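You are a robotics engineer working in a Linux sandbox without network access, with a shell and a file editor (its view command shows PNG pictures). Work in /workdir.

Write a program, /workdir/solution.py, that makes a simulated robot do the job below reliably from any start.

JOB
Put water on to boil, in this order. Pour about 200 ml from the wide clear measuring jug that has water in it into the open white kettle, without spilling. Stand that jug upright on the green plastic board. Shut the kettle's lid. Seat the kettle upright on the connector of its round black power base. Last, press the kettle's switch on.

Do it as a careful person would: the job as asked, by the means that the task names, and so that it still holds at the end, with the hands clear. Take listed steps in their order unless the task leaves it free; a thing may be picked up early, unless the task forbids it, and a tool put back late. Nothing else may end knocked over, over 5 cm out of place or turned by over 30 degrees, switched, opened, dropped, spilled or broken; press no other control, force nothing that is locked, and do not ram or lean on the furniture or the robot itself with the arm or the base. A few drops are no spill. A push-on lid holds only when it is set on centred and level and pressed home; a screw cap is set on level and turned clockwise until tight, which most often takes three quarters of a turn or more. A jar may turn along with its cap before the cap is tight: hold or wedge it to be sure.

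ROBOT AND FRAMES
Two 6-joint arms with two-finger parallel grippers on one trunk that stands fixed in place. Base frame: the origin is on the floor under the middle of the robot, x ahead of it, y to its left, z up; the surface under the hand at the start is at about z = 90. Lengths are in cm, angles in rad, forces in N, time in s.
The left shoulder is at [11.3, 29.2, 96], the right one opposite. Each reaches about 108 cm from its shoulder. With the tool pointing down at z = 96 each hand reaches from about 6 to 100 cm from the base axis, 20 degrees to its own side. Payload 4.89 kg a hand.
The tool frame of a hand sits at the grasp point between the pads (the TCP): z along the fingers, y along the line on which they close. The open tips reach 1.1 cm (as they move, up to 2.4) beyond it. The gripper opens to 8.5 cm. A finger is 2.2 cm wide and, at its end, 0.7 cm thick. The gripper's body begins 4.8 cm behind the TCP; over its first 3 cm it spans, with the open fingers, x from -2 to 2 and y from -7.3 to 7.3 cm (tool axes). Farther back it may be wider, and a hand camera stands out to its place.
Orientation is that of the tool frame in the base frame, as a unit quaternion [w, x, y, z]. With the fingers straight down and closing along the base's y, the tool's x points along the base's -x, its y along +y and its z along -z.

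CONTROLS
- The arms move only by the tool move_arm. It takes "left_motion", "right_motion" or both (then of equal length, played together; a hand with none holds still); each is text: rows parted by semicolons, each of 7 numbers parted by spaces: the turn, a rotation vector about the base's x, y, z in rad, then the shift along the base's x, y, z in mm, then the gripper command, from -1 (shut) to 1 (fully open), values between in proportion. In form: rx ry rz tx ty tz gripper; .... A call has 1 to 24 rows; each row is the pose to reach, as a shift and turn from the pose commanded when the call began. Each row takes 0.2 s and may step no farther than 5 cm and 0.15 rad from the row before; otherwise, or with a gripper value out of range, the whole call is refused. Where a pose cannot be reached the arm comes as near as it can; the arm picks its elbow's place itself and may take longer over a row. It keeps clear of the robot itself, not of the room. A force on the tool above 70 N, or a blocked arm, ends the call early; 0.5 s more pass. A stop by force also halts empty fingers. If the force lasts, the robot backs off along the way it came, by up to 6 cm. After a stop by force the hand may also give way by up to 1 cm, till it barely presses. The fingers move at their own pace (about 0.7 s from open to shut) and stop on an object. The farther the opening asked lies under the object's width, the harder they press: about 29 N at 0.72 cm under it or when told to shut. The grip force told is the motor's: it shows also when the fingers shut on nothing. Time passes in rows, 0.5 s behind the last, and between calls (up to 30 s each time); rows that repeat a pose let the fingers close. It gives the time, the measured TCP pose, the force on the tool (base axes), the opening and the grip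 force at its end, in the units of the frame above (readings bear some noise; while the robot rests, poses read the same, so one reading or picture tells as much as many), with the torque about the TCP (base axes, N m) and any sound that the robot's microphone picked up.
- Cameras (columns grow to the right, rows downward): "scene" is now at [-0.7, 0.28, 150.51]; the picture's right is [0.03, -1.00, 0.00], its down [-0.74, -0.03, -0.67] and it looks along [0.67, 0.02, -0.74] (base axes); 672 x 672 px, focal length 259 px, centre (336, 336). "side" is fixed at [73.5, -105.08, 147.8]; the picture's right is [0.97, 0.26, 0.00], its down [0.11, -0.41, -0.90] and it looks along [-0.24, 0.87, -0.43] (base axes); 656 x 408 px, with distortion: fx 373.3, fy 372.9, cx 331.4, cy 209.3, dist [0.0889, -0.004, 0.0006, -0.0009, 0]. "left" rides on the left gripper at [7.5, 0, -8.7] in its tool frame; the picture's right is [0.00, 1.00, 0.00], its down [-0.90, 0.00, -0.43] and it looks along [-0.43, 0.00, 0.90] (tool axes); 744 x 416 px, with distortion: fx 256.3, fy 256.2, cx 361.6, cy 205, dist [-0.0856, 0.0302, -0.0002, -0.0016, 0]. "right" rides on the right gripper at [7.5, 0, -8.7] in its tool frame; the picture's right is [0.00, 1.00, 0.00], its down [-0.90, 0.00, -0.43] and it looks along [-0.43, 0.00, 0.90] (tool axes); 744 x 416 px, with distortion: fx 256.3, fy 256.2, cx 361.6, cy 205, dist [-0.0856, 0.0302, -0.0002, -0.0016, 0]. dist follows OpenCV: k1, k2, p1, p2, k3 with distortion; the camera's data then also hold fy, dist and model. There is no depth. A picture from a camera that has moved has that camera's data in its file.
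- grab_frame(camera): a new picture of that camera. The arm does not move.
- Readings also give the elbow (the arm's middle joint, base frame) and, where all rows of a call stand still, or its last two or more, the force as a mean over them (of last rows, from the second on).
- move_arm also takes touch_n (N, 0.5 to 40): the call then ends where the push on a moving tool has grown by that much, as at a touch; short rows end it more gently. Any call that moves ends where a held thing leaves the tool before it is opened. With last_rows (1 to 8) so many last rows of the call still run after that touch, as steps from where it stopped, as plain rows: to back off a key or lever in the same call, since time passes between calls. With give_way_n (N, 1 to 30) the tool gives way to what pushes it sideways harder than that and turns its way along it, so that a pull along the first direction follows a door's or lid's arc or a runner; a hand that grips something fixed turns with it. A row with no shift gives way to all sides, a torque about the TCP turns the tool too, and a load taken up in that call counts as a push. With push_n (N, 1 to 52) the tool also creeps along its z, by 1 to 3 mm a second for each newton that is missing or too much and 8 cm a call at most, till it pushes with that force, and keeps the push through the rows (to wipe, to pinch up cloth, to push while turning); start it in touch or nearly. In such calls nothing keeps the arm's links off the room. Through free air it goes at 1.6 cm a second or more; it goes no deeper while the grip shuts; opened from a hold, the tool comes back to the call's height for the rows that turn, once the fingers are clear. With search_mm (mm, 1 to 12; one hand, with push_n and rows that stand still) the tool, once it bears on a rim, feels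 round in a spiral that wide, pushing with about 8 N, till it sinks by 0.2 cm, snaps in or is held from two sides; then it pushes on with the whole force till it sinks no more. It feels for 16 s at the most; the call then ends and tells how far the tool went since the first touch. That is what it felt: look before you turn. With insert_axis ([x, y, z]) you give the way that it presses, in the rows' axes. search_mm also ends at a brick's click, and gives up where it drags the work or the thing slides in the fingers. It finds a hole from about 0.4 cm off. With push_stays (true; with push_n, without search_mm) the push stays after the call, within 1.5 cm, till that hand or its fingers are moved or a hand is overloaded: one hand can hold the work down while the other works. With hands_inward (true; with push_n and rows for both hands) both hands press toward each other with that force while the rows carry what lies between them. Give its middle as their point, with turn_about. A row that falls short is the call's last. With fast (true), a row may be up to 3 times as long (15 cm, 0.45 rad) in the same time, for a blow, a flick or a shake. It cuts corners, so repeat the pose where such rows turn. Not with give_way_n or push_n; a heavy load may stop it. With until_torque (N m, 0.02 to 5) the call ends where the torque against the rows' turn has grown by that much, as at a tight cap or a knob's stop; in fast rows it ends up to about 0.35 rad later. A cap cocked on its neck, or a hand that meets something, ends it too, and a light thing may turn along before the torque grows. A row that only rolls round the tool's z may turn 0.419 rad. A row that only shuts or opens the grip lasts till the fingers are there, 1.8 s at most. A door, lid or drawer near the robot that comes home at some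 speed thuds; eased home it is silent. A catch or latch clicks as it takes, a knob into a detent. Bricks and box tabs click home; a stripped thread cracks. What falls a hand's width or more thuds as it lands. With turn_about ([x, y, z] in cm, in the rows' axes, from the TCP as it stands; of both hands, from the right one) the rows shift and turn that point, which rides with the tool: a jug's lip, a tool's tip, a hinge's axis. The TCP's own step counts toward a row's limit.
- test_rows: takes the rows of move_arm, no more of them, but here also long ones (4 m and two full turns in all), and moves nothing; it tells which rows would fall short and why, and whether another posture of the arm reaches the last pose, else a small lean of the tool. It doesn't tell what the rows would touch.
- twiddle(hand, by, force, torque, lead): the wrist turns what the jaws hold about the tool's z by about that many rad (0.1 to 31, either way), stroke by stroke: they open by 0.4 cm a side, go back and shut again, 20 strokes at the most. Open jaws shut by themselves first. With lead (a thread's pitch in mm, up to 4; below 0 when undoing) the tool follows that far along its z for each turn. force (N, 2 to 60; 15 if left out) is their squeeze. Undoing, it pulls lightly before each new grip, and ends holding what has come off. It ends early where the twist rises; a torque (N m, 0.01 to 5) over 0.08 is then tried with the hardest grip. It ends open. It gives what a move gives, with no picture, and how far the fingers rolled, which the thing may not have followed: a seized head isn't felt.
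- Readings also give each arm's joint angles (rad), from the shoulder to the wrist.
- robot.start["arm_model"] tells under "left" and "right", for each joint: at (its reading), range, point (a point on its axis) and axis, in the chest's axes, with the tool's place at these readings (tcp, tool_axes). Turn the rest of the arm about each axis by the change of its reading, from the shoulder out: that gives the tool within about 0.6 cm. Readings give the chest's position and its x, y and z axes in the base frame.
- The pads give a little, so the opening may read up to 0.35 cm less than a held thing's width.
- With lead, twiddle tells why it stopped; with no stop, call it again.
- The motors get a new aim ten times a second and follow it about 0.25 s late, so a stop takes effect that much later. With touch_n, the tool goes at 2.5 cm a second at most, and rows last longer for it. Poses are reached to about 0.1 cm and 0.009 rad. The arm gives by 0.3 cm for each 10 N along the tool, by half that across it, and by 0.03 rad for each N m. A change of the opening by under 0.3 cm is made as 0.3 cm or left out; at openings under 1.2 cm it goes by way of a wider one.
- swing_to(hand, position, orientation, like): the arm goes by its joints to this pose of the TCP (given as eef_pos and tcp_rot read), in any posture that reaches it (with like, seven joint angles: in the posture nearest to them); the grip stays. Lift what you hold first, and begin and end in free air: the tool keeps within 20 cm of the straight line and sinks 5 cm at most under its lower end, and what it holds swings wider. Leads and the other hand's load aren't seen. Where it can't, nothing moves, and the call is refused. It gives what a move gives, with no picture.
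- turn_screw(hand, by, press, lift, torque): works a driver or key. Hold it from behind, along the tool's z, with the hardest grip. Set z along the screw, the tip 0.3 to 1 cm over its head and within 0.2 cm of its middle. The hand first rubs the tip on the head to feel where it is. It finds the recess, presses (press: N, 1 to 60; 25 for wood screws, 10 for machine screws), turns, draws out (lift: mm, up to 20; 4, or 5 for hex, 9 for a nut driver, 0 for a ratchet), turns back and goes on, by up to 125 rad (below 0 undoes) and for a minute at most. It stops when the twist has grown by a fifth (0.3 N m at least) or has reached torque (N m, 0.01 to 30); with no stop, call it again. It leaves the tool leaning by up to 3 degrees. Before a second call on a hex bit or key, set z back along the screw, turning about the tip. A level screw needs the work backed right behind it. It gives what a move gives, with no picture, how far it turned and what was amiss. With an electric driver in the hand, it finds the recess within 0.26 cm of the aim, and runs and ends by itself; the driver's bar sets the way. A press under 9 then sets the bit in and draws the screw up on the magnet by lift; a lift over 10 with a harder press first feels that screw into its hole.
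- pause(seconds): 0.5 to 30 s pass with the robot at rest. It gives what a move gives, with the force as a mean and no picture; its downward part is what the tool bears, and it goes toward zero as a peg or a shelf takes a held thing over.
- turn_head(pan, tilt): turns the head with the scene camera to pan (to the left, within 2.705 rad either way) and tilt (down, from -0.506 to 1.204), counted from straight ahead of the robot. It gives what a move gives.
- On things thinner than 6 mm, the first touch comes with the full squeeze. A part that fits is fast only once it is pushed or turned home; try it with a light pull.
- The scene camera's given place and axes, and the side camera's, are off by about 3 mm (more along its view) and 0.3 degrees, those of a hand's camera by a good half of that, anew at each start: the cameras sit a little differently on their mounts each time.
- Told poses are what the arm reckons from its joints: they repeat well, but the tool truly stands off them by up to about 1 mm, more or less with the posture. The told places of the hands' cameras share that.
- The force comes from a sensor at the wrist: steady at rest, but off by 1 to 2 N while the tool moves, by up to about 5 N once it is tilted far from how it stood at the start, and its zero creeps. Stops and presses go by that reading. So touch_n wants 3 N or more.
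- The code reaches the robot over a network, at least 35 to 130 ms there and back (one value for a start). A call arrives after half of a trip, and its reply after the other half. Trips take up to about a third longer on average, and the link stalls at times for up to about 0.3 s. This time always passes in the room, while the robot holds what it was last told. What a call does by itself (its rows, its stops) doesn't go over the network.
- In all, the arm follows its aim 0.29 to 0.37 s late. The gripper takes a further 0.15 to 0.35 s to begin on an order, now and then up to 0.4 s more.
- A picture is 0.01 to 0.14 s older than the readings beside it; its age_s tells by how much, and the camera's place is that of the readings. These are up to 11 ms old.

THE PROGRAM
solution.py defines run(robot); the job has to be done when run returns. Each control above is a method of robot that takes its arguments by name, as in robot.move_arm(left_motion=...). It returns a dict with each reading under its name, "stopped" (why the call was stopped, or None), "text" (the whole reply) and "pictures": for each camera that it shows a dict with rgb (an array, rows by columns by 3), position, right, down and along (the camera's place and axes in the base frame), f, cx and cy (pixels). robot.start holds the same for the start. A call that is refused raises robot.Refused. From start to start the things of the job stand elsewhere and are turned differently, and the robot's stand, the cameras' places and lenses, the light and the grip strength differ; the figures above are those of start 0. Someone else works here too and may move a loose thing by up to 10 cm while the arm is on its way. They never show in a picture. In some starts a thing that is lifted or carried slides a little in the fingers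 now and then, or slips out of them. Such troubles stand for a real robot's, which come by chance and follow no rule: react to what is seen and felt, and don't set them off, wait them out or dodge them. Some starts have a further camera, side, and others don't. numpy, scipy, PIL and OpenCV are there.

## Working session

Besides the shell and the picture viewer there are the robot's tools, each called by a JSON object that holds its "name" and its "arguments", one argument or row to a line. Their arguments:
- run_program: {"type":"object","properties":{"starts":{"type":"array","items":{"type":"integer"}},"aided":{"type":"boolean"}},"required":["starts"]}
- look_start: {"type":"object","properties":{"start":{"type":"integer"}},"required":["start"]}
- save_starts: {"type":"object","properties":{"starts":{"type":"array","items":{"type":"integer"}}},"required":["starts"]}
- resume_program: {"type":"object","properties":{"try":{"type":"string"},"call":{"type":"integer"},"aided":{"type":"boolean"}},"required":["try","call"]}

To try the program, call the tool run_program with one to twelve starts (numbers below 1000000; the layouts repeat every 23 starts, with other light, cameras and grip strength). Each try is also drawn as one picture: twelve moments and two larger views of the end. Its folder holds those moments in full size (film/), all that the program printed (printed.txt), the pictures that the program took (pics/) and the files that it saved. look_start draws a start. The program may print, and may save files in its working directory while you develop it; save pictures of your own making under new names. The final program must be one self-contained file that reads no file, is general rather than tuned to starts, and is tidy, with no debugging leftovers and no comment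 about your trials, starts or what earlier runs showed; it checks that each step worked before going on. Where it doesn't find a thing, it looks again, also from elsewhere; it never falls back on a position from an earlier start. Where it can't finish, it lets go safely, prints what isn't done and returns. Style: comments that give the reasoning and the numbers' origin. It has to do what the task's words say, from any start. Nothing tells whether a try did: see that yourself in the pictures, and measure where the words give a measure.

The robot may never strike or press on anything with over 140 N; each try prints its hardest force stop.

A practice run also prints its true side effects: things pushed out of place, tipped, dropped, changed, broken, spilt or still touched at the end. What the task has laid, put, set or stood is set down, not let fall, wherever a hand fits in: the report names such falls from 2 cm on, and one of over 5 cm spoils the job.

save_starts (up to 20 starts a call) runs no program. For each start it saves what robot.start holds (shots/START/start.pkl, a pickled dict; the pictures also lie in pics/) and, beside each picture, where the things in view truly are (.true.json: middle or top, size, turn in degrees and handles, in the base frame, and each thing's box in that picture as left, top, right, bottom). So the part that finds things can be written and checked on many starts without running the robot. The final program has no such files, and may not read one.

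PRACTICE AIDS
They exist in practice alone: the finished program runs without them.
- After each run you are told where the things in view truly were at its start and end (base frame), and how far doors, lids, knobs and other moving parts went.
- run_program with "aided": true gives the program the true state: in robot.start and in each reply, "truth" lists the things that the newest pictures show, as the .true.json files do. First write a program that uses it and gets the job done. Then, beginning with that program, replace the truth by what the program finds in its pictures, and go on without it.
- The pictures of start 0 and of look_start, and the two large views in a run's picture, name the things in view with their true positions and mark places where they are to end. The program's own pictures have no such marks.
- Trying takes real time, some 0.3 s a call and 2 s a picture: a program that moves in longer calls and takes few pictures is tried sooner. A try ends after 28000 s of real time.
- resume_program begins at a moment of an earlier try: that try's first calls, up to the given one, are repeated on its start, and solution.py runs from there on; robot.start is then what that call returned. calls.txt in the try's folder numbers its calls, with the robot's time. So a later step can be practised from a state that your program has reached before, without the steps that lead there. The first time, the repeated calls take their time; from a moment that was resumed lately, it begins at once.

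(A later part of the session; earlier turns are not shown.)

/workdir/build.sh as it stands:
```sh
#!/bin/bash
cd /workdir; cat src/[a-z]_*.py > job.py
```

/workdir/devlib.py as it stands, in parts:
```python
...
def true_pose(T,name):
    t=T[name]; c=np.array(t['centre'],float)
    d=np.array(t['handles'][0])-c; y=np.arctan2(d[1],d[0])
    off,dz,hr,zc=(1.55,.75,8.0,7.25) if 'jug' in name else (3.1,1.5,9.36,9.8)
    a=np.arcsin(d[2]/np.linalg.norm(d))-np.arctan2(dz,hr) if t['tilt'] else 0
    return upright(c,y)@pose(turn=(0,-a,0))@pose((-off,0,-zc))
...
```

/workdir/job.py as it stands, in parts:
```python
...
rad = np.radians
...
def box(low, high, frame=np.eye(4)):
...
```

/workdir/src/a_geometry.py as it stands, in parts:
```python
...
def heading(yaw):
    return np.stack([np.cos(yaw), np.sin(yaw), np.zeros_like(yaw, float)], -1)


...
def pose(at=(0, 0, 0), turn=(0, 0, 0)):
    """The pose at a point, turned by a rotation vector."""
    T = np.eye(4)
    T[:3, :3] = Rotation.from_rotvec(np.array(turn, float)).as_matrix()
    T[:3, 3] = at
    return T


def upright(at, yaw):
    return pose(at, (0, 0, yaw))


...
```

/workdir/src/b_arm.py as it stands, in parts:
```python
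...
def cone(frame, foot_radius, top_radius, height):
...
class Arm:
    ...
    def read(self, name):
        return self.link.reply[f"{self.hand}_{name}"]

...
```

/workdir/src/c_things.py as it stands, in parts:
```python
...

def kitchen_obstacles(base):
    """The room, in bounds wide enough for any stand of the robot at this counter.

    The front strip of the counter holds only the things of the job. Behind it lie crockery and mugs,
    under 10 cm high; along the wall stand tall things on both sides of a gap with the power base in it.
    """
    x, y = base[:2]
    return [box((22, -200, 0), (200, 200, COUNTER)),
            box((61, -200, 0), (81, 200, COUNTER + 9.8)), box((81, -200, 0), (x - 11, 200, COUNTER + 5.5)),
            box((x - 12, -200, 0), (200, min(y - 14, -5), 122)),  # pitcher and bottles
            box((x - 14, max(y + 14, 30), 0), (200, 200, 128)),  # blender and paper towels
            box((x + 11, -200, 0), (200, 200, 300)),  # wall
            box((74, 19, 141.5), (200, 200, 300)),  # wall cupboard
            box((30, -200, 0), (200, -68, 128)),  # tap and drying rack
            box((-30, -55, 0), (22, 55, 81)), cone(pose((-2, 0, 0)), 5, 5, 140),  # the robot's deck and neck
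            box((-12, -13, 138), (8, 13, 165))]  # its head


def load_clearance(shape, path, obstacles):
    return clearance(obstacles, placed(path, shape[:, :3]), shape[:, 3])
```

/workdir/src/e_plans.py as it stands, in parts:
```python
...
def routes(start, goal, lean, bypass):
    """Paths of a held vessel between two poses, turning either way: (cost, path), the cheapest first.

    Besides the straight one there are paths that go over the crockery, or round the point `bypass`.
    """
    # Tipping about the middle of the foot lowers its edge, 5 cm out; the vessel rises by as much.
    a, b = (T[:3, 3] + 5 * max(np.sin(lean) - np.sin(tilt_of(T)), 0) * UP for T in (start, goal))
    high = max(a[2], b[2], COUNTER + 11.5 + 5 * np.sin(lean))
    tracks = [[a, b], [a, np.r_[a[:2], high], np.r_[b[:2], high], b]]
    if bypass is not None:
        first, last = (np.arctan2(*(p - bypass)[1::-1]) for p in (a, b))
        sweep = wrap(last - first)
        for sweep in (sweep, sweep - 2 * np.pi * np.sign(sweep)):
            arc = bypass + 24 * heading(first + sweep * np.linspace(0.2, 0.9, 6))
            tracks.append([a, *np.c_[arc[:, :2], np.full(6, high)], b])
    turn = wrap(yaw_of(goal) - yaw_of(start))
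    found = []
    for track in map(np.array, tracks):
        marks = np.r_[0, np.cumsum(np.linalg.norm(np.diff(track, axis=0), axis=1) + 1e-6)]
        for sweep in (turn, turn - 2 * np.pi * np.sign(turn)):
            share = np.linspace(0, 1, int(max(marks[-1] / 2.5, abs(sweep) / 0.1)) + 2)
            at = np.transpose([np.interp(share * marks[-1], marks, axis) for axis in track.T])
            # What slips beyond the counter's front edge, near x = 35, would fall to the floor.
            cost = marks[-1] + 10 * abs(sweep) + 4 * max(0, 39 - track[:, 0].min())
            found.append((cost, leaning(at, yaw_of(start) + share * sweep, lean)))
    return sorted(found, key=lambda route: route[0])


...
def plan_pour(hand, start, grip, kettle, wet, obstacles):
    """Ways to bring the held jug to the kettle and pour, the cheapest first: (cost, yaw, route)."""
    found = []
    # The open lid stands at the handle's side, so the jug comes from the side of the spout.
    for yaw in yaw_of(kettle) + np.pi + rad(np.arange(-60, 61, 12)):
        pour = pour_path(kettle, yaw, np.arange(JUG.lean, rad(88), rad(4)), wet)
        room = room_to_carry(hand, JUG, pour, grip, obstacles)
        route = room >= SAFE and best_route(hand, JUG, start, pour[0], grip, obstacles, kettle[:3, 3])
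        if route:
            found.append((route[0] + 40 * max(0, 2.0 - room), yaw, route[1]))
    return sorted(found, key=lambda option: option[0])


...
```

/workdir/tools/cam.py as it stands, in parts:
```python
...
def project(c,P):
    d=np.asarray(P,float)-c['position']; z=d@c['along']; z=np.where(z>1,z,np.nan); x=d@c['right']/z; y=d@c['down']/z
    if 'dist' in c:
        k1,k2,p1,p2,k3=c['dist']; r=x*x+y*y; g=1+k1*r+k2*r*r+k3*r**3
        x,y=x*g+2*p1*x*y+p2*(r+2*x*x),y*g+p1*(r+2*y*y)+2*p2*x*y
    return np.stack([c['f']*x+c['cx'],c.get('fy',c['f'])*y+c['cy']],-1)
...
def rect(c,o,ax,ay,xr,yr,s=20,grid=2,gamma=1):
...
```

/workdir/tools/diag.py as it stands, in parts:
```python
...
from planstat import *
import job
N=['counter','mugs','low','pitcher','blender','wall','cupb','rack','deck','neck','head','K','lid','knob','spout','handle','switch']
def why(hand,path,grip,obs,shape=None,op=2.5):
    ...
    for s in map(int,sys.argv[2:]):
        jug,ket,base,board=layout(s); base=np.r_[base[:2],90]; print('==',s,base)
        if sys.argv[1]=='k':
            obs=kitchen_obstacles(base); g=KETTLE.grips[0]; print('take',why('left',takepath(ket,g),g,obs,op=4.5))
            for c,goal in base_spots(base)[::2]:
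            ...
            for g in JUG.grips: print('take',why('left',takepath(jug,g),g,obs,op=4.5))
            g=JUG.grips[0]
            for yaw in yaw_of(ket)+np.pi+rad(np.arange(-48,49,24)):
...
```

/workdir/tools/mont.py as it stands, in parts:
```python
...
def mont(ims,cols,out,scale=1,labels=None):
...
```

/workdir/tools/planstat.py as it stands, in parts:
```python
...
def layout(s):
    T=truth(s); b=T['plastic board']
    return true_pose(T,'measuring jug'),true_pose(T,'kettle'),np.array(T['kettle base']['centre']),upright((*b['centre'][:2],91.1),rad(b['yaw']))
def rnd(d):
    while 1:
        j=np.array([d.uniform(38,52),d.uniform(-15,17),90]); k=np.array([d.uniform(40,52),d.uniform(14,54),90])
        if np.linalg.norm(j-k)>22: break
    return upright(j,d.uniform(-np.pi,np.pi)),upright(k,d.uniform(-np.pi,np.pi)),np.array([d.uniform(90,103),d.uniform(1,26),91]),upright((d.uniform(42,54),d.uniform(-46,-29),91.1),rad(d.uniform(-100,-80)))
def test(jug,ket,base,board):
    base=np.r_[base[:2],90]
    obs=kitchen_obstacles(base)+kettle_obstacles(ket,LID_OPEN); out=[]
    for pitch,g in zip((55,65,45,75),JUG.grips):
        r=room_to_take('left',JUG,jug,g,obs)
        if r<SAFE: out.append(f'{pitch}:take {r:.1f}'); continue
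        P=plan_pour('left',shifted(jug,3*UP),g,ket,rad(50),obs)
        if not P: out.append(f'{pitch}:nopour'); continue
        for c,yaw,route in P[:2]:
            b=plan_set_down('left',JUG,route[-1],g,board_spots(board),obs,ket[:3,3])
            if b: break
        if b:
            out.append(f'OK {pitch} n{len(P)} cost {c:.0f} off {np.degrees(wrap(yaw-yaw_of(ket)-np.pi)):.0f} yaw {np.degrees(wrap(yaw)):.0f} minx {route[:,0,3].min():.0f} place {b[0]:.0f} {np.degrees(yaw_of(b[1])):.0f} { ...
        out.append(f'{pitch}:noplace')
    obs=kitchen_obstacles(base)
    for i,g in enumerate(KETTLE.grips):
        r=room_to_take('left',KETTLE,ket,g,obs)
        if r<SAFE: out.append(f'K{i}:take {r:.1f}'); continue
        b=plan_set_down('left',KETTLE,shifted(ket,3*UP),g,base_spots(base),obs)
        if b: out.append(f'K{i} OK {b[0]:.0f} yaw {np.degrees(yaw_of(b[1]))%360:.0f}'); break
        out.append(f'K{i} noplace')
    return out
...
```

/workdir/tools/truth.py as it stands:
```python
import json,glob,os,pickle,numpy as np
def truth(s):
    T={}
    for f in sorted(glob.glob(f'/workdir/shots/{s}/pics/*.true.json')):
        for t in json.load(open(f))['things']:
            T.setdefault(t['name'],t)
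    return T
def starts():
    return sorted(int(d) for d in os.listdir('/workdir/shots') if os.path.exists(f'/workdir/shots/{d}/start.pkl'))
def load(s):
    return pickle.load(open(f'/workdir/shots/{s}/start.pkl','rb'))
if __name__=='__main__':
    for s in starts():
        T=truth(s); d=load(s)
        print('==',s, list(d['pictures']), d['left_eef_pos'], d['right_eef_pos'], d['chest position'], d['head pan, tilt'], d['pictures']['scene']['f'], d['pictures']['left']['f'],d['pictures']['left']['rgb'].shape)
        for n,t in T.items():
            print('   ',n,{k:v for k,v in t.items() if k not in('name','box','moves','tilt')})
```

```bash
cd /workdir && python3 - <<'E'
import sys; sys.path[:0]=['tools','.']
from truth import *; from cam import *; from mont import *
np.set_printoptions(precision=1,suppress=True)
def top(s,z=90):
    c=load(s)['pictures']['scene']; c={k:(np.array(v) if isinstance(v,list) else v) for k,v in c.items()}
    return rect(c,(0,0,z),np.array([0,-1.,0]),np.array([1.,0,0]),(-90,70),(25,115),s=3,grid=0)
ref=cv2.cvtColor(top(0),cv2.COLOR_BGR2GRAY).astype(np.float32)
ims=[];lab=[]
def tpl(im,x0,x1,y0,y1): return im[int((115-x1)*3):int((115-x0)*3),int((90-y1)*3):int((90-y0)*3)]
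for s in [s for s in starts() if s<23 or s==28]:
    im=top(s); g=cv2.cvtColor(im,cv2.COLOR_BGR2GRAY).astype(np.float32); out=[]
    for (x0,x1,y0,y1) in ((60,88,-42,-14),(62,84,-16,4),(62,84,12,30)):
        r=cv2.matchTemplate(g,tpl(ref,x0,x1,y0,y1),cv2.TM_CCOEFF_NORMED); _,m,_,(u,v)=cv2.minMaxLoc(r)
        out.append((round(115-v/3-x1,1),round(90-u/3-y1,1),round(m,2)))
    print(s,truth(s)['kettle base']['centre'],out); ims.append(im); lab.append(s)
mont(ims[:12],3,'viz/m1.png',1,lab)
E
```

```text
0 [98.9, 17.9, 91.1] [(0.0, 0.0, 1.0), (0.0, 0.0, 1.0), (0.0, 0.0, 1.0)]
1 [97.3, 11.8, 91.1] [(0.0, 0.3, 0.99), (0.3, 0.3, 0.93), (-25.3, -2.7, 0.67)]
2 [93.6, 4.2, 91.1] [(-4.7, -0.3, 0.97), (-4.7, -0.3, 0.95), (-4.3, 0.0, 0.73)]
3 [98.6, 11.1, 91.1] [(4.7, 5.0, 0.97), (5.0, 5.0, 0.94), (5.0, 5.0, 0.81)]
4 [98.0, 3.8, 91.1] [(5.0, -5.0, 0.96), (5.7, -5.3, 0.56), (6.0, -5.0, 0.72)]
6 [92.8, 11.2, 91.1] [(-0.3, 4.7, 0.98), (-0.3, 5.0, 0.95), (-0.3, 5.0, 0.91)]
9 [97.6, 7.5, 91.1] [(-0.3, 0.0, 0.98), (0.0, -0.3, 0.86), (0.0, 0.0, 0.97)]
10 [97.5, 14.1, 91.1] [(1.0, -1.0, 0.97), (1.0, -0.7, 0.7), (-31.7, -75.3, 0.64)]
11 [91.6, 3.5, 91.1] [(-5.3, -5.3, 0.96), (-5.3, -5.7, 0.72), (-29.3, -11.7, 0.67)]
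13 [98.2, 17.7, 91.5] [(0.7, -0.3, 0.96), (0.7, -0.3, 0.73), (1.0, 0.0, 0.65)]
14 [103.3, 17.6, 91.1] [(4.3, -0.3, 0.96), (5.0, -0.3, 0.9), (-29.3, -73.7, 0.63)]
15 [92.2, 6.4, 91.1] [(-0.3, -5.3, 0.97), (-0.3, -5.7, 0.84), (-0.3, -5.3, 0.91)]
16 [94.9, 1.1, 91.5] [(0.0, -5.3, 0.98), (0.0, -5.7, 0.85), (0.3, -5.3, 0.84)]
17 [90.5, 7.4, 91.1] [(-5.3, 0.0, 0.96), (-5.3, 0.0, 0.84), (-28.0, -1.0, 0.65)]
18 [95.5, 3.7, 91.1] [(-0.3, -5.3, 0.96), (0.0, -5.7, 0.8), (0.0, -5.3, 0.9)]
19 [95.1, 6.0, 91.1] [(0.0, -0.3, 0.97), (0.0, -0.7, 0.96), (0.3, -0.3, 0.95)]
20 [97.6, 26.3, 91.1] [(-0.3, 5.0, 0.97), (0.0, 5.0, 0.96), (0.3, 5.3, 0.87)]
21 [96.1, 21.4, 91.1] [(0.0, 5.3, 0.98), (0.0, 5.3, 0.95), (0.0, 5.3, 0.94)]
22 [96.8, 11.4, 91.1] [(-0.3, 0.3, 0.97), (-0.3, 0.3, 0.78), (0.0, 0.3, 0.96)]
28 [98.9, 15.8, 91.1] [(0.3, -5.3, 0.98), (0.3, -5.3, 0.92), (0.7, -5.3, 0.89)]
```

View /workdir/viz/m1.png

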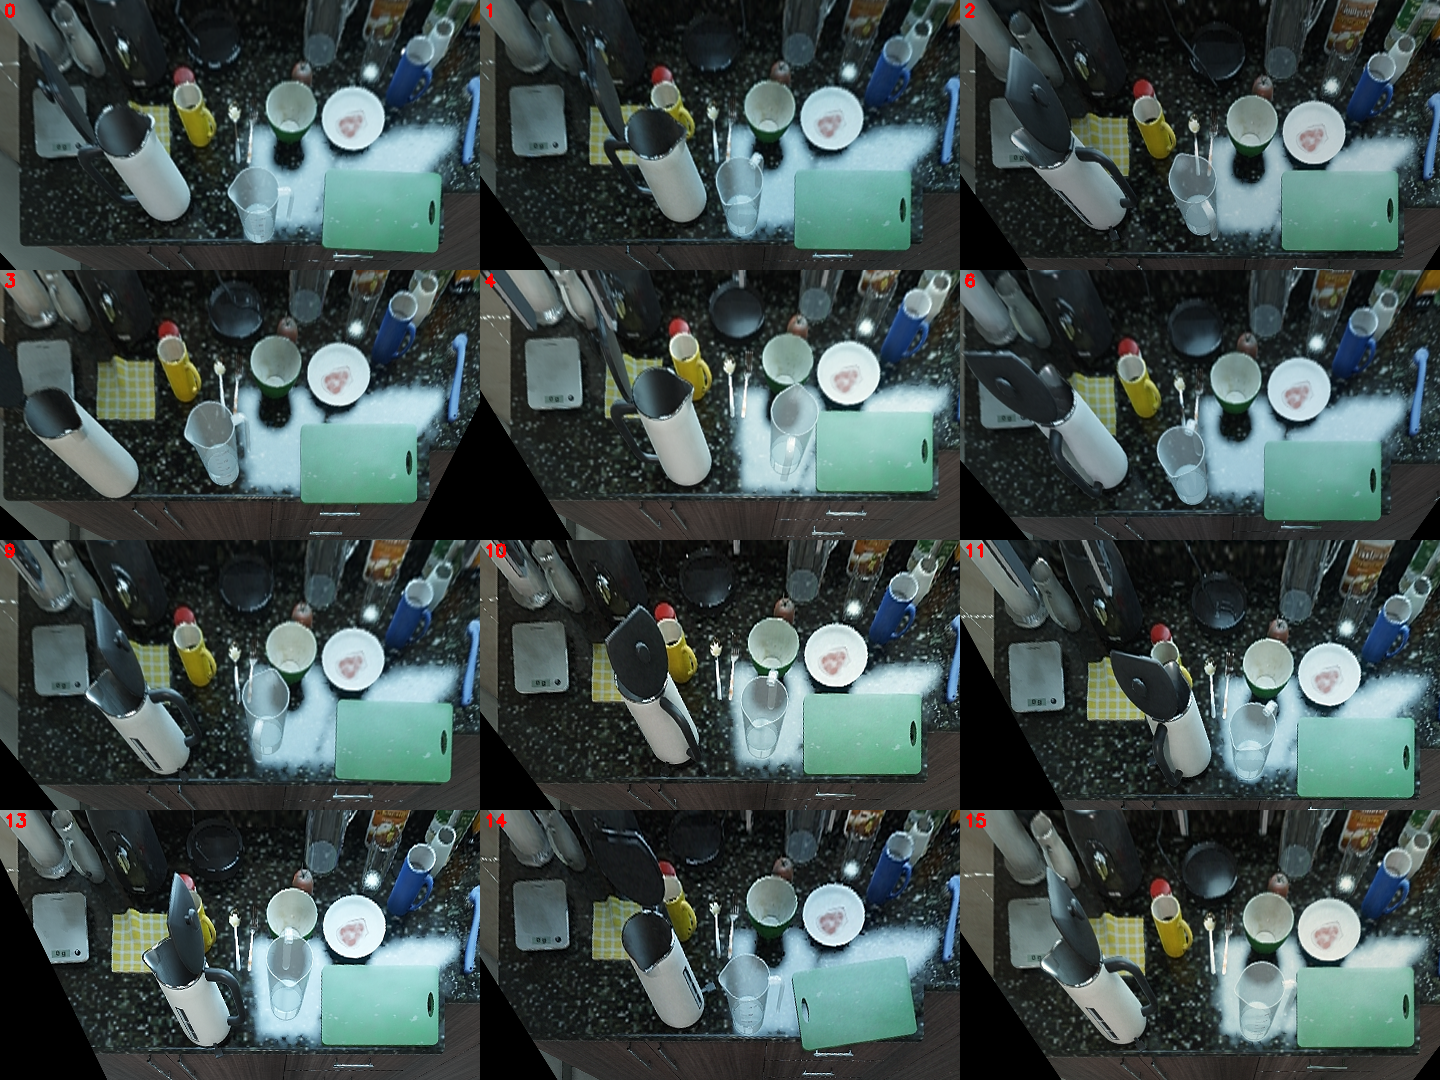

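```bash
cd /workdir && python3 - <<'E'
import sys; sys.path[:0]=['tools','.']
from truth import *; from cam import *; from mont import *
ims=[]
def arr(c): return {k:(np.array(v) if isinstance(v,list) else v) for k,v in c.items()}
for s in (0,3,16):
    c=arr(load(s)['pictures']['scene']); ims.append(cv2.resize((255*(c['rgb'][:,:,::-1]/255.)**.7).astype(np.uint8),(500,500),interpolation=cv2.INTER_AREA))
for s in (0,3,16):
    c=arr(load(s)['pictures']['side']); print(c['position'],project(c,np.array([[0,0,150.]])))
    im=rect(c,(0,0,0),c['right']*np.array([1,1,0])/np.linalg.norm(c['right'][:2]),np.array([0,0,1.]),(-35,35),(95,165),s=7,grid=5,gamma=.7); ims.append(im)
mont(ims,3,'viz/m1.png')
E
ls runs/005_start6/film
```

```text
[  73.5  -105.08  147.8 ] [[176.11051906  18.36316039]]
[  32.87 -124.63  162.27] [[60.04915006 37.91128317]]
[  4.95  72.97 147.08] [[ 735.2738822 -105.3871675]]
00_0s.png
01_13s.png
02_33s.png
03_53s.png
04_65s.png
05_76s.png
06_99s.png
07_112s.png
08_125s.png
09_147s.png
10_172s.png
11_186s.png
```

View /workdir/viz/m1.png

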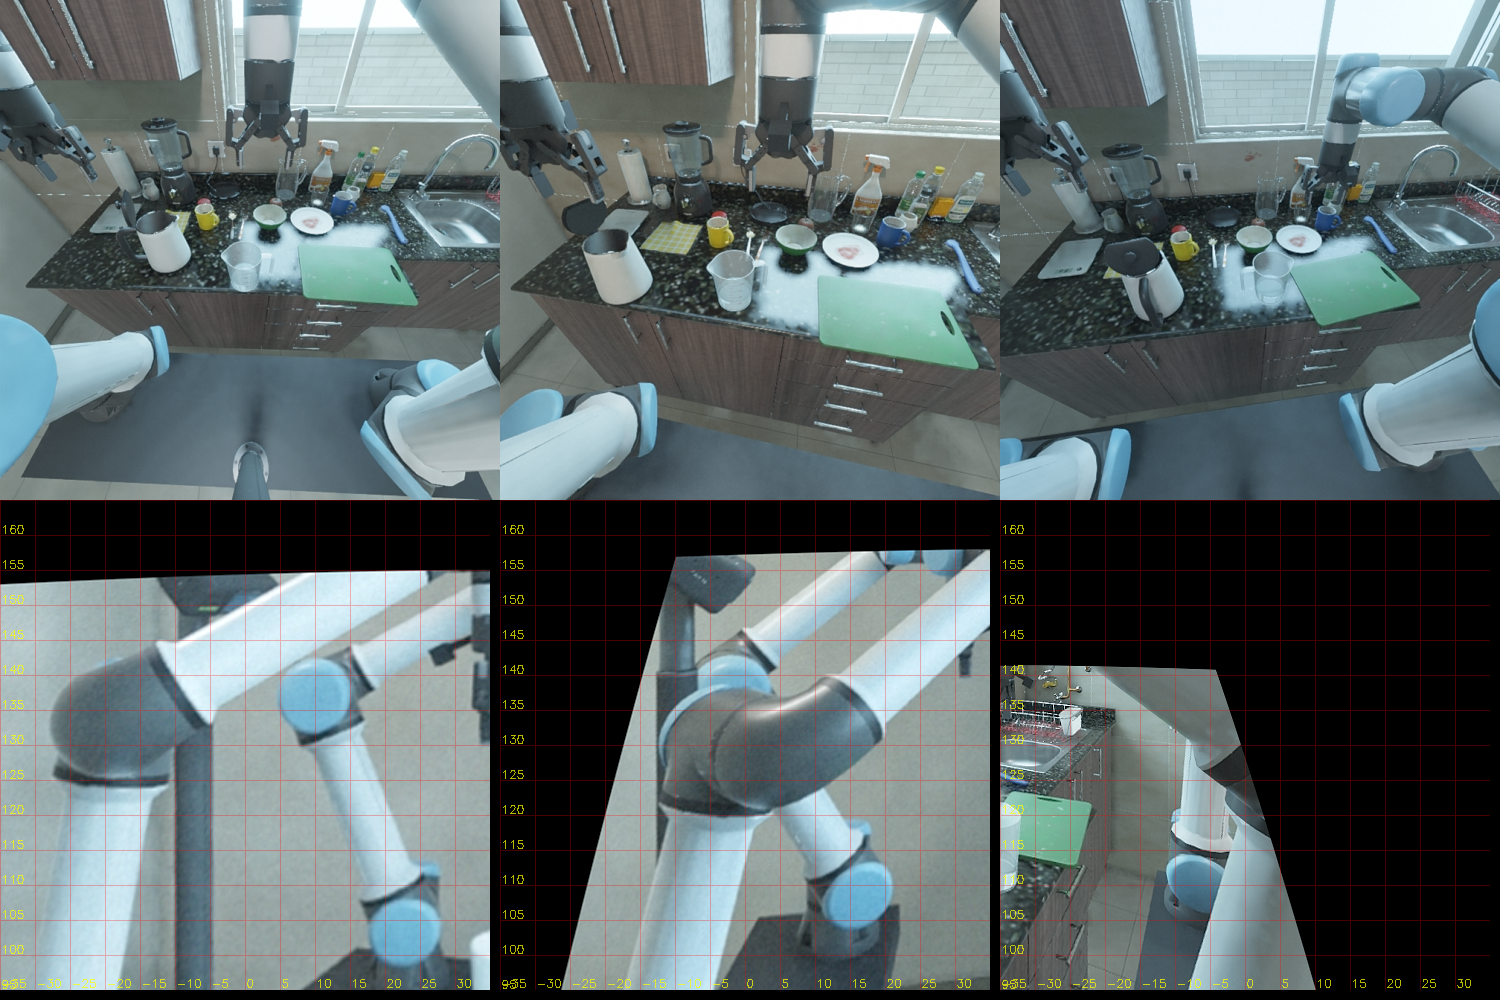

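```bash
cd /workdir && python3 - <<'E'
p='src/c_things.py'; s=open(p).read()
a=s.index('def kitchen_obstacles'); b=s.index('def load_clearance')
s=s[:a]+'''def kitchen_obstacles(corner):
    """The room, measured from the counter's back left corner, and the robot's own trunk."""
    blocks = [
        ((-77, -300, -90), (0, 0, 0)),  # counter
        ((-48, -300, 0), (-33, 0, 9.8)),  # the row of mugs and crockery
        ((-33, -300, 0), (-24, -88, 8)), ((-33, -61, 0), (-25, 0, 5)),  # food and small things behind them
        ((-22, -300, 0), (0, -92, 30)),  # pitcher and bottles
        ((-28, -50, 0), (0, 0, 40)), ((-22, -55, 15), (-10, -50, 37)),  # blender and paper towels
        ((-31.5, -59, 51.3), (0, 0, 200)),  # wall cupboard
        ((0, -300, -90), (50, 100, 200)),  # wall
        ((-60, -300, 0), (0, -150, 38))]  # sink, tap and drying rack
    return [box(low, high, pose(corner)) for low, high in blocks] + [
        box((-30, -55, 0), (22, 55, 81)), cone(pose((-9, 0, 0)), 3, 3, 150), box((-13, -9, 148), (4, 9, 165))]


'''+s[b:]
open(p,'w').write(s)
p='src/e_plans.py'; s=open(p).read()
s=s.replace('''    tracks = [[a, b], [a, np.r_[a[:2], high], np.r_[b[:2], high], b]]
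    if bypass is not None:''','''    over_a, over_b = np.r_[a[:2], high], np.r_[b[:2], high]
    tracks = [[a, b], [a, over_a, over_b, b]]
    if bypass is None:
        # The gap at the wall is entered from the front, sinking, to stay under the cupboard.
        tracks += [[a, over_a, over_b - (28, side, 0), over_b - (short, side / 2, 0), b]
                   for short in (5, 12) for side in (0, 8)]
    else:''').replace("arc = bypass + 24 * heading(first + sweep * np.linspace(0.2, 0.9, 6))\n            tracks.append([a, *np.c_[arc[:, :2], np.full(6, high)], b])",
"for radius in (18, 24):\n                arc = bypass + radius * heading(first + sweep * np.linspace(0.2, 0.9, 6))\n                tracks.append([a, *np.c_[arc[:, :2], np.full(6, high)], b])")
s=s.replace("rad(np.arange(-60, 61, 12))","rad(np.arange(-44, 45, 11))")
open(p,'w').write(s)
p='tools/planstat.py'; s=open(p).read()
s=s.replace("np.array(T['kettle base']['centre']),","np.r_[T['kettle base']['centre'][:2],90],").replace("rad(b['yaw']))","rad(b['yaw'])),true_corner(s)")
s=s.replace("def test(jug,ket,base,board):","def test(jug,ket,base,board,corner):").replace("kitchen_obstacles(base)","kitchen_obstacles(corner)")
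a=s.index('def rnd'); b=s.index('def test')
s=s[:a]+'''def rnd(d):
    sh=np.r_[d.uniform(-5,5,2),0]
    while 1:
        j=np.array([d.uniform(39,51),d.uniform(-10,14),90]); k=np.array([d.uniform(42,52),d.uniform(19,48),90])
        if np.linalg.norm(j-k)>22: break
    return upright(j+sh,d.uniform(-np.pi,np.pi)),upright(k+sh,d.uniform(-np.pi,np.pi)),sh+[d.uniform(92,99),d.uniform(4,21),90],upright(sh+(d.uniform(44,49),d.uniform(-41,-34),91.1),rad(d.uniform(-100,-80))),sh+(110,83,90)
'''+s[b:]
open(p,'w').write(s)
p='tools/diag.py'; s=open(p).read()
s=s.replace("jug,ket,base,board=","jug,ket,base,board,corner=").replace("kitchen_obstacles(base)","kitchen_obstacles(corner)").replace("'low','pitcher','blender','wall','cupb',","'food','timer','pitcher','blender','bhandle','cupb','wall',")
open(p,'w').write(s)
open('devlib.py','a').write('''
SHIFT={0:(0,0),1:(0,0),2:(-5,0),3:(5,5),4:(5,-5),5:(0,-5),6:(0,5),9:(0,0),10:(1,-1),11:(-5,-5),13:(.5,0),14:(5,0),15:(0,-5),16:(0,-5),17:(-5,0),18:(0,-5),19:(0,0),20:(0,5),21:(0,5),22:(0,0)}
def true_corner(s): return np.array([110,83,90.])+(*SHIFT[s%23],0)
''')
E
./build.sh; python3 tools/planstat.py
```

```text
0 [39.  4.] -85 [48. 34.] 110 ['OK 55 n9 cost 19 off -22 yaw -92 minx 39 place 86 165 4', 'K0 OK 96 yaw 210'] 1.0
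1 [42.  2.] -33 [48. 22.] 94 ['OK 55 n9 cost 23 off 0 yaw -86 minx 42 place 67 -165 4', 'K0 OK 95 yaw 210'] 0.6
2 [41.  9.] -150 [45. 41.] -97 ['55:nopour', 'OK 65 n6 cost 145 off -33 yaw 50 minx 41 place 142 45 8', 'K0 OK 122 yaw 190'] 2.8
3 [49. 16.] -66 [46. 51.] 67 ['OK 55 n6 cost 21 off 33 yaw -80 minx 49 place 81 165 0', 'K0 OK 127 yaw 200'] 0.4
4 [ 51. -12.] 174 [50. 20.] 100 ['55:noplace', '65:noplace', 'OK 45 n6 cost 32 off -22 yaw -102 minx 46 place 95 150 8', 'K0 OK 114 yaw 190'] 4.5
6 [42. 13.] -18 [49. 41.] 179 ['OK 55 n9 cost 35 off -33 yaw -34 minx 42 place 78 45 0', 'K0:take -1.4', 'K1:take -3.6', 'K2 OK 95 yaw 200'] 0.6
9 [48.  1.] 164 [44. 34.] -84 ['55:noplace', '65:noplace', 'OK 45 n9 cost 161 off 22 yaw 118 minx 34 place 163 105 4', 'K0 OK 111 yaw 200'] 8.2
10 [46. -3.] -17 [46. 25.] -134 ['55:take -99.0', '65:take -0.1', '45:take -99.0', '75:nopour', 'K0 OK 81 yaw 210'] 0.1
11 [40. -6.] -38 [43. 14.] 166 ['55:take -99.0', '65:take -0.6', '45:take -99.0', '75:nopour', 'K0 OK 84 yaw 210'] 0.1
13 [49. -5.] 1 [43. 20.] -99 ['55:take -99.0', '65:noplace', '45:take -99.0', '75:nopour', 'K0 OK 92 yaw 210'] 2.2
14 [45.  1.] -87 [49. 23.] -5 ['OK 55 n6 cost 72 off 33 yaw -152 minx 31 place 109 150 4', 'K0:take -99.0', 'K1:take -99.0', 'K2:take -99.0', 'K3 noplace', 'K4 noplace', 'K5 noplace'] 1.3
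15 [43. -8.] -79 [45. 35.] -84 ['55:take -99.0', '65:take -99.0', '45:take -99.0', '75:nopour', 'K0 OK 111 yaw 200'] 0.2
16 [ 46. -14.] 95 [47. 24.] -166 ['55:take -5.2', '65:take -4.0', '45:take -5.3', '75:take -0.1', 'K0 OK 104 yaw 190'] 0.1
17 [39. -7.] 173 [46. 24.] -122 ['OK 55 n6 cost 158 off 44 yaw 102 minx 39 place 116 105 4', 'K0 OK 81 yaw 210'] 1.9
18 [46. -8.] -166 [42. 22.] 0 ['55:noplace', '65:noplace', 'OK 45 n4 cost 89 off 33 yaw -147 minx 25 place 155 165 8', 'K0:take -99.0', 'K1:take -99.0', 'K2:take -99.0', 'K3 noplace', 'K4 noplace', 'K5 noplace'] 5.0
19 [41.  0.] 2 [43. 46.] 73 ['OK 55 n7 cost 43 off 33 yaw -74 minx 41 place 111 -165 8', 'K0 OK 126 yaw 200'] 0.9
20 [42. 15.] 121 [47. 39.] 111 ['OK 55 n9 cost 50 off -22 yaw -91 minx 42 place 87 120 0', 'K0 noplace', 'K1 noplace', 'K2 noplace', 'K3 noplace', 'K4 noplace', 'K5 noplace'] 2.2
21 [40. -3.] 43 [42. 43.] -18 ['OK 55 n6 cost 146 off -33 yaw 129 minx 24 place 178 105 0', 'K0 OK 121 yaw 200'] 3.4
22 [46. -1.] 133 [48. 39.] 128 ['OK 55 n9 cost 61 off -22 yaw -74 minx 46 place 104 -165 8', 'K0 OK 100 yaw 210'] 1.0
28 [ 43. -15.] 171 [44. 25.] -36 ['55:noplace', '65:noplace', 'OK 45 n4 cost 171 off -11 yaw 133 minx 26 place 205 105 8', 'K0 noplace', 'K1 noplace', 'K2 noplace', 'K3 noplace', 'K4 noplace', 'K5 noplace'] 6.2
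```

```bash
cd /workdir && sed -i "s/N=\[.*/N=['counter','mugs','food','timer','pitcher','blender','bhandle','cupb','wall','rack','deck','neck','head','K','lid','knob','spout','handle','switch']/; s/g=JUG.grips\[0\]$/g=JUG.grips[GI]/; s/g=KETTLE.grips\[0\]/g=KETTLE.grips[GI]/; s/^import job/import job,os; GI=int(os.environ.get('GI',0))/" tools/diag.py && python3 tools/diag.py k 20 28 | cut -c1-700; GI=3 python3 tools/diag.py k 14 | cut -c1-500; GI=3 python3 tools/diag.py j 10 15 16 | cut -c1-250
```

```text
== 20 [97.6 26.3 90. ]
take ok
160 blender ball38 -1.2@0/7,bhandle ball38 -2.8@4/7,cupb ball31 0.9@0/7 | ['mugs LOAD -5.4@13/22,timer LOAD -1.1@10/22,blender ball38 -2.5@18/22,blender LOAD -3.9@16/22,bhandle ball38 -2.8@21/22,bhandle LOAD -2.1@17/22', 'blender ball38 -0.5@23/27,blender LOAD -0.9@21/27,bhandle ball38 -2.8@26/27,bhandle LOAD -0.6@22/27', 'blender ball38 -0.8@23/28,blender LOAD -0.9@21/28,bhandle ball38 -2.8@27/28,bhandle LOAD -0.6@22/28,cupb ball31 -0.1@25/28', 'blender ball38 -2.5@21/28,blender LOAD -4.1@19/28,bhandle ball38 -3.3@25/28,bhandle LOAD -2.2@21/28,cupb ball31 -3.6@24/28', 'blender ball38 0.3@28/29,blender LOAD -0.7@28/29,bhandle ball38 -2.8@28/29,bhandle LOAD 0.1@28/29', 'blender ball38 0.3@29/
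180 bhandle ball38 0.2@4/7 | ['mugs LOAD -5.4@13/22,timer LOAD -1.1@10/22,blender LOAD -2.8@17/22,bhandle ball38 0.2@21/22,bhandle LOAD -1.9@17/22', 'blender LOAD -0.5@20/27,bhandle ball38 0.2@26/27,bhandle LOAD -0.6@22/27', 'blender LOAD -0.5@21/28,bhandle ball38 0.2@27/28,bhandle LOAD -0.6@23/28', 'blender ball38 0.2@22/28,blender LOAD -3.3@20/28,bhandle ball38 -0.7@25/28,bhandle LOAD -2.6@21/28,cupb ball30 -1.8@24/28', 'blender LOAD 0.6@28/29,bhandle ball38 0.2@28/29,bhandle LOAD 0.1@28/29', 'blender LOAD 0.6@29/30,bhandle ball38 0.2@29/30,bhandle LOAD 0.0@25/30', 'reach@20/52', 'reach@20/52', 'reach@19/52', 'reach@18/52', 'reach@20/52', 'reach@19/52']
-160 ok | ['mugs LOAD -5.4@13/22,timer LOAD -1.1@10/22,blender LOAD -1.1@17/22,bhandle LOAD -1.8@18/22', 'bhandle LOAD -0.6@23/27', 'blender LOAD 1.0@22/28,bhandle LOAD -0.6@24/28', 'blender LOAD -1.4@21/28,bhandle LOAD -2.5@21/28', 'bhandle LOAD 0.1@28/29', 'bhandle LOAD 0.1@29/30', 'reach@19/49', 'reach@19/49', 'reach@19/49', 'reach@18/49', 'reach@19/49', 'reach@19/49']
-140 ok | ['mugs LOAD -5.4@13/22,timer LOAD -1.1@10/22,blender LOAD -0.1@14/22,bhandle LOAD -2.1@17/22', 'bhandle LOAD -0.6@23/27', 'bhandle LOAD -0.6@25/28', 'blender LOAD 0.1@17/28,bhandle LOAD -2.3@21/28', 'bhandle LOAD 0.0@28/29', 'bhandle LOAD 0.0@29/30', 'reach@18/45', 'reach@18/45', 'reach@18/45', 'reach@17/45', 'reach@18/45', 'reach@18/45']
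-120 reach@0/7 | ['reach@23/24', 'reach@25/27', 'reach@26/28', 'reach@24/28', 'reach@27/29', 'reach@17/42', 'reach@27/30', 'reach@17/42', 'reach@17/42', 'reach@16/42', 'reach@17/42', 'reach@17/42']
-100 reach@0/7 | ['reach@24/27', 'reach@16/38', 'reach@23/27', 'reach@23/28', 'reach@23/28', 'reach@25/29', 'reach@25/30', 'reach@16/38', 'reach@16/38', 'reach@15/38', 'reach@16/38', 'reach@16/38']
== 28 [98.9 15.8 90. ]
take ok
160 blender ball38 -0.7@0/7,bhandle ball38 -4.1@4/7,cupb ball31 -0.2@0/7 | ['mugs LOAD -5.4@18/30,timer LOAD -1.1@14/30,blender ball38 0.8@29/30,blender LOAD -0.3@28/30,bhandle ball38 -4.1@29/30,bhandle LOAD -1.1@24/30', 'q6@4/36', 'blender ball38 0.8@29/30,blender LOAD -0.2@29/30,bhandle ball38 -4.1@29/30,bhandle LOAD -0.1@24/30', 'blender ball38 0.8@29/30,blender LOAD -0.2@29/30,bhandle ball38 -4.1@29/30,bhandle LOAD -0.1@27/30,cupb ball31 0.1@27/30', 'blender ball38 0.8@29/30,blender LOAD -0.2@29/30,bhandle ball38 -4.1@29/30,bhandle LOAD -1.7@22/30,cupb ball31 -2.5@27/30', 'blender ball38 0.8@29/30,blender LOAD -0.2@29/30,bhandle ball38 -4.1@29/30,bhandle LOAD 0.6@29/30', 'q6@4/36', 'blen
180 bhandle ball38 -0.2@5/7 | ['mugs LOAD -5.4@16/27,timer LOAD -1.1@13/27,blender LOAD 1.1@26/27,bhandle ball38 -0.2@26/27,bhandle LOAD -1.3@21/27', 'blender LOAD 1.1@27/28,bhandle ball38 -0.2@27/28,bhandle LOAD -0.1@24/28', 'q6@3/39', 'blender LOAD 1.1@28/29,bhandle ball38 -0.2@28/29,bhandle LOAD -0.1@26/29', 'blender LOAD 1.1@29/30,bhandle ball38 -0.2@29/30,bhandle LOAD -1.4@23/30', 'blender LOAD 1.1@29/30,bhandle ball38 -0.2@29/30,bhandle LOAD 0.6@29/30', 'blender LOAD 1.1@30/31,bhandle ball38 -0.2@30/31,bhandle LOAD 0.6@30/31', 'q6@3/39', 'q6@3/39', 'q6@3/39', 'q6@3/39', 'q6@3/39']
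-160 ok | ['mugs LOAD -5.4@14/24,timer LOAD -1.0@12/24,bhandle LOAD -1.9@17/24', 'bhandle LOAD -0.1@24/28', 'bhandle LOAD -0.1@25/29', 'reach@24/30', 'reach@16/30', 'reach@16/31', 'q6@3/43', 'q6@3/43', 'q6@3/43', 'q6@3/43', 'q6@3/43', 'q6@3/43']
-140 reach@0/7 | ['reach@21/24', 'reach@16/28', 'reach@15/29', 'reach@16/30', 'reach@13/30', 'reach@13/31', 'reach@45/46', 'reach@45/46', 'reach@45/46', 'reach@44/46', 'reach@45/46', 'reach@45/46']
-120 reach@0/7 | ['reach@13/24', 'reach@13/28', 'reach@13/29', 'reach@13/30', 'reach@12/30', 'reach@12/31', 'reach@47/50', 'reach@46/50', 'reach@45/50', 'reach@44/50', 'reach@46/50', 'reach@45/50']
-100 reach@0/7 | ['reach@11/24', 'reach@12/28', 'reach@12/29', 'reach@12/30', 'reach@11/30', 'reach@11/31', 'reach@47/53', 'reach@47/53', 'reach@46/53', 'reach@45/53', 'reach@46/53', 'reach@45/53']
== 14 [103.3  17.6  90. ]
take ok
160 bhandle ball37 -1.3@3/7,cupb ball31 0.3@0/7 | ['mugs LOAD -5.4@7/30,timer LOAD -1.0@15/30,blender ball37 -1.6@19/30,bhandle ball37 -2.0@28/30', 'q6@32/36', 'blender ball37 -0.0@21/30,bhandle ball37 -1.8@28/30,bhandle LOAD 0.1@22/30,cupb ball31 -0.2@24/30', 'blender ball37 -0.1@21/30,bhandle ball37 -2.6@27/30,bhandle LOAD -0.0@24/30,cupb ball31 -2.9@25/30', 'bhandle ball37 -1.2@28/30,cupb ball31 -0.1@24/30', 'q3@26/30', 'q6@32/36', 'bhandle ball37 -1.0@29/30,cupb ball31 -3.2@25/30', 'q6@32/36
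180 q6@0/7 | ['q6@31/32', 'q6@31/34', 'reach@12/32', 'reach@11/32', 'q6@31/34', 'q6@31/34', 'reach@9/32', 'reach@10/32', 'q6@31/34', 'reach@9/32', 'q6@31/34', 'q6@31/34']
-160 ok | ['reach@10/29', 'q6@31/37', 'reach@9/29', 'reach@9/29', 'reach@8/29', 'reach@8/29', 'reach@8/30', 'q6@30/37', 'q6@30/37', 'q6@30/37', 'q6@31/37', 'q6@30/37']
-140 reach@0/7 | ['reach@7/25', 'reach@8/27', 'reach@8/28', 'reach@8/29', 'reach@8/29', 'reach@39/41', 'reach@8/30', 'reach@39/41', 'reach@38/41', 'reach@39/41', 'reach@36/41', 'reach@37/41']
-120 reach@0/7 | ['reach@6/23', 'reach@8/27', 'reach@8/28', 'reach@7/29', 'reach@8/29', 'reach@8/30', 'reach@40/44', 'reach@39/44', 'reach@38/44', 'reach@39/44', 'reach@37/44', 'reach@37/44']
-100 reach@0/7 | ['reach@6/23', 'reach@7/27', 'reach@7/28', 'reach@7/29', 'reach@7/29', 'reach@7/30', 'reach@41/48', 'reach@41/48', 'reach@40/48', 'reach@40/48', 'reach@39/48', 'reach@39/48']
== 10 [97.5 14.1 90. ]
take reach@0/7
take lid ball16 -0.1@0/7
take reach@0/7
take ok
-2 lid ball39 -0.9@13/15,lid LOAD 1.1@14/15 | ['lid LOAD 0.7@10/16', 'lid LOAD 0.4@9/17', 'ok', 'lid LOAD -0.3@13/20', 'q6@31/62', 'q6@31/62', 'q6@31/62', 'q6@32/62', 'handle LOAD -0.4@9/39', 'neck ball14 -2.0@22/48', 'q6@27/62', 'q6@26/62']
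22 lid ball40 -0.8@14/15,knob ball39 1.0@14/15 | ['K LOAD -1.3@10/18,lid ball40 0.8@9/18,lid LOAD -0.7@9/18', 'ok', 'K LOAD 0.2@15/22,lid LOAD -0.9@15/22', 'ok', 'q6@30/57', 'q6@30/57', 'q6@31/57', 'q3@30/57', 'handle LOAD -0.1@9/36', 'neck ball14 -2
46 lid ball40 -0.7@12/15,knob ball39 1.1@14/15 | ['K LOAD -4.5@12/20,lid ball40 0.1@11/20,lid LOAD -1.3@12/20,spout LOAD -1.1@13/20,handle LOAD -0.8@12/20', 'ok', 'K LOAD -2.4@16/24,lid LOAD -1.3@14/24,knob LOAD -1.0@15/24,spout LOAD -0.9@20/24,handl
70 q5@14/15 | ['K LOAD -6.8@11/21,lid ball38 -1.9@8/21,lid LOAD -1.3@14/21,knob LOAD -0.2@9/21,spout LOAD -1.5@12/21,handle LOAD -1.7@10/21', 'K LOAD -5.1@17/25,lid ball44 0.7@13/25,lid LOAD -1.3@18/25,knob LOAD -1.5@18/25,spout LOAD -1.4@15/25,handl
94 lid ball40 -0.9@13/15,lid LOAD 1.1@14/15 | ['K LOAD -6.6@10/21,lid ball46 -2.6@9/21,lid LOAD -1.3@8/21,knob ball46 -1.4@9/21,knob LOAD -1.3@9/21,spout LOAD -1.3@14/21,handle LOAD -1.7@8/21', 'K LOAD -4.7@18/25,lid ball44 -1.6@13/25,lid LOAD -1.3@1
== 15 [92.2  6.4 90. ]
take reach@0/7
take reach@0/7
take reach@0/7
take ok
48 lid ball39 -0.9@13/15,lid LOAD 1.1@14/15 | ['K LOAD -3.7@17/26,lid ball46 -0.1@15/26,lid LOAD -1.2@19/26,knob LOAD -0.6@18/26,spout LOAD -0.2@18/26,handle LOAD -1.7@14/26', 'lid LOAD -1.2@19/28,knob LOAD -0.4@13/28,handle LOAD -0.4@12/28', 'K LOAD
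72 q5@14/15 | ['K LOAD -7.1@19/28,lid ball46 -1.8@15/28,lid LOAD -1.3@16/28,knob ball45 -0.9@15/28,knob LOAD -1.4@14/28,spout LOAD -1.7@20/28,handle LOAD -1.7@19/28', 'lid LOAD -1.2@18/31,knob LOAD -0.4@15/31,handle LOAD 0.2@13/31', 'q6@18/38', 'K LO
96 lid ball40 -0.7@12/15,knob ball39 1.1@14/15 | ['K LOAD -6.8@23/32,lid ball43 -2.4@20/32,lid LOAD -1.8@18/32,knob ball41 -1.7@18/32,knob LOAD -1.9@17/32,spout LOAD -1.5@25/32,handle LOAD -1.6@17/32', 'q6@18/34', 'K LOAD -4.6@24/32,lid ball41 -1.9@2
120 lid ball39 -0.8@14/15,knob ball40 1.0@14/15 | ['q6@17/30', 'K LOAD -3.8@25/36,lid ball41 -1.5@22/36,lid LOAD -1.7@20/36,knob LOAD 0.9@19/36,spout LOAD 0.4@22/36,handle LOAD -1.2@17/36', 'q6@19/31', 'K LOAD -2.8@27/36,lid ball41 -0.1@24/36,lid LOA
144 lid ball40 -0.9@13/15,lid LOAD 1.1@14/15 | ['q6@16/25', 'q6@17/26', 'q6@20/29', 'lid LOAD 0.5@32/40', 'ok', 'lid LOAD 0.0@33/40', 'q6@22/39', 'q6@19/29', 'lid LOAD -0.6@19/40,knob LOAD 0.3@16/40,handle LOAD 1.2@11/40', 'q6@26/46', 'ok', 'ok']
== 16 [94.9  1.1 90. ]
take lid ball23 -5.2@4/7,knob ball25 -3.3@4/7
take lid ball24 -4.0@4/7,knob ball24 0.1@4/7
take lid ball23 -5.3@5/7,knob ball25 -4.5@4/7
take lid ball24 -0.1@4/7
-34 lid ball39 -0.9@13/15,lid LOAD 1.1@14/15 | ['ok', 'ok', 'ok', 'ok', 'q6@7/42', 'q6@7/42', 'q6@7/42', 'q3@6/42', 'handle LOAD -1.0@17/46', 'q6@8/46', 'ok', 'q6@9/55']
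-10 lid ball40 -0.8@14/15,knob ball39 1.0@14/15 | ['ok', 'ok', 'ok', 'ok', 'q6@7/46', 'q6@7/46', 'q6@7/46', 'q3@6/46', 'handle LOAD -0.9@17/43', 'q6@7/46', 'ok', 'q6@7/51']
14 lid ball39 -0.7@12/15,knob ball39 1.1@14/15 | ['ok', 'ok', 'ok', 'ok', 'q6@7/50', 'q6@7/50', 'q6@7/50', 'q3@6/50', 'handle LOAD -0.6@16/40', 'q6@7/50', 'ok', 'q6@7/50']
38 lid ball39 -0.8@14/15,knob ball40 1.0@14/15 | ['K LOAD -0.8@16/23,spout LOAD -1.1@17/23', 'ok', 'K LOAD -0.1@21/27,spout LOAD -0.7@22/27', 'ok', 'q6@7/54', 'q6@7/54', 'q3@6/54', 'q6@7/54', 'handle LOAD -0.6@16/37', 'ok', 'q6@7/54', 'q6@7/54']
62 q5@14/15 | ['K LOAD -5.1@16/25,spout LOAD -1.6@16/25,handle LOAD 0.2@16/25', 'ok', 'K LOAD -3.9@21/29,lid LOAD 0.9@20/29,spout LOAD -1.2@23/29,handle LOAD 0.7@21/29', 'ok', 'q6@7/59', 'q6@7/59', 'q3@6/59', 'lid LOAD 0.2@25/34,handle LOAD -0.9@17/3
```

```bash
cd /workdir && python3 - <<'E'
import sys; sys.path[:0]=['tools','.']
from truth import *; from cam import *; from mont import *; from devlib import *
def arr(c): return {k:(np.array(v) if isinstance(v,list) else v) for k,v in c.items()}
ims=[];lab=[]
for s in (0,2,4,6,9,14,17,21,25,28):
    d=load(s); T=truth(s)
    for n,cam,h in (('kettle','left',18),('measuring jug','right',10)):
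        c=arr(d['pictures'][cam]); u,v=project(c,true_pose(T,n)[:3,3]+UP*h)
        im=cv2.getRectSubPix(c['rgb'][:,:,::-1].copy(),(180,170),(float(np.clip(u,90,650)),float(np.clip(v,85,330)))); ims.append(im); lab.append(s)
mont(ims,4,'viz/m1.png',2,lab)
E
```

```text
(no output)
```

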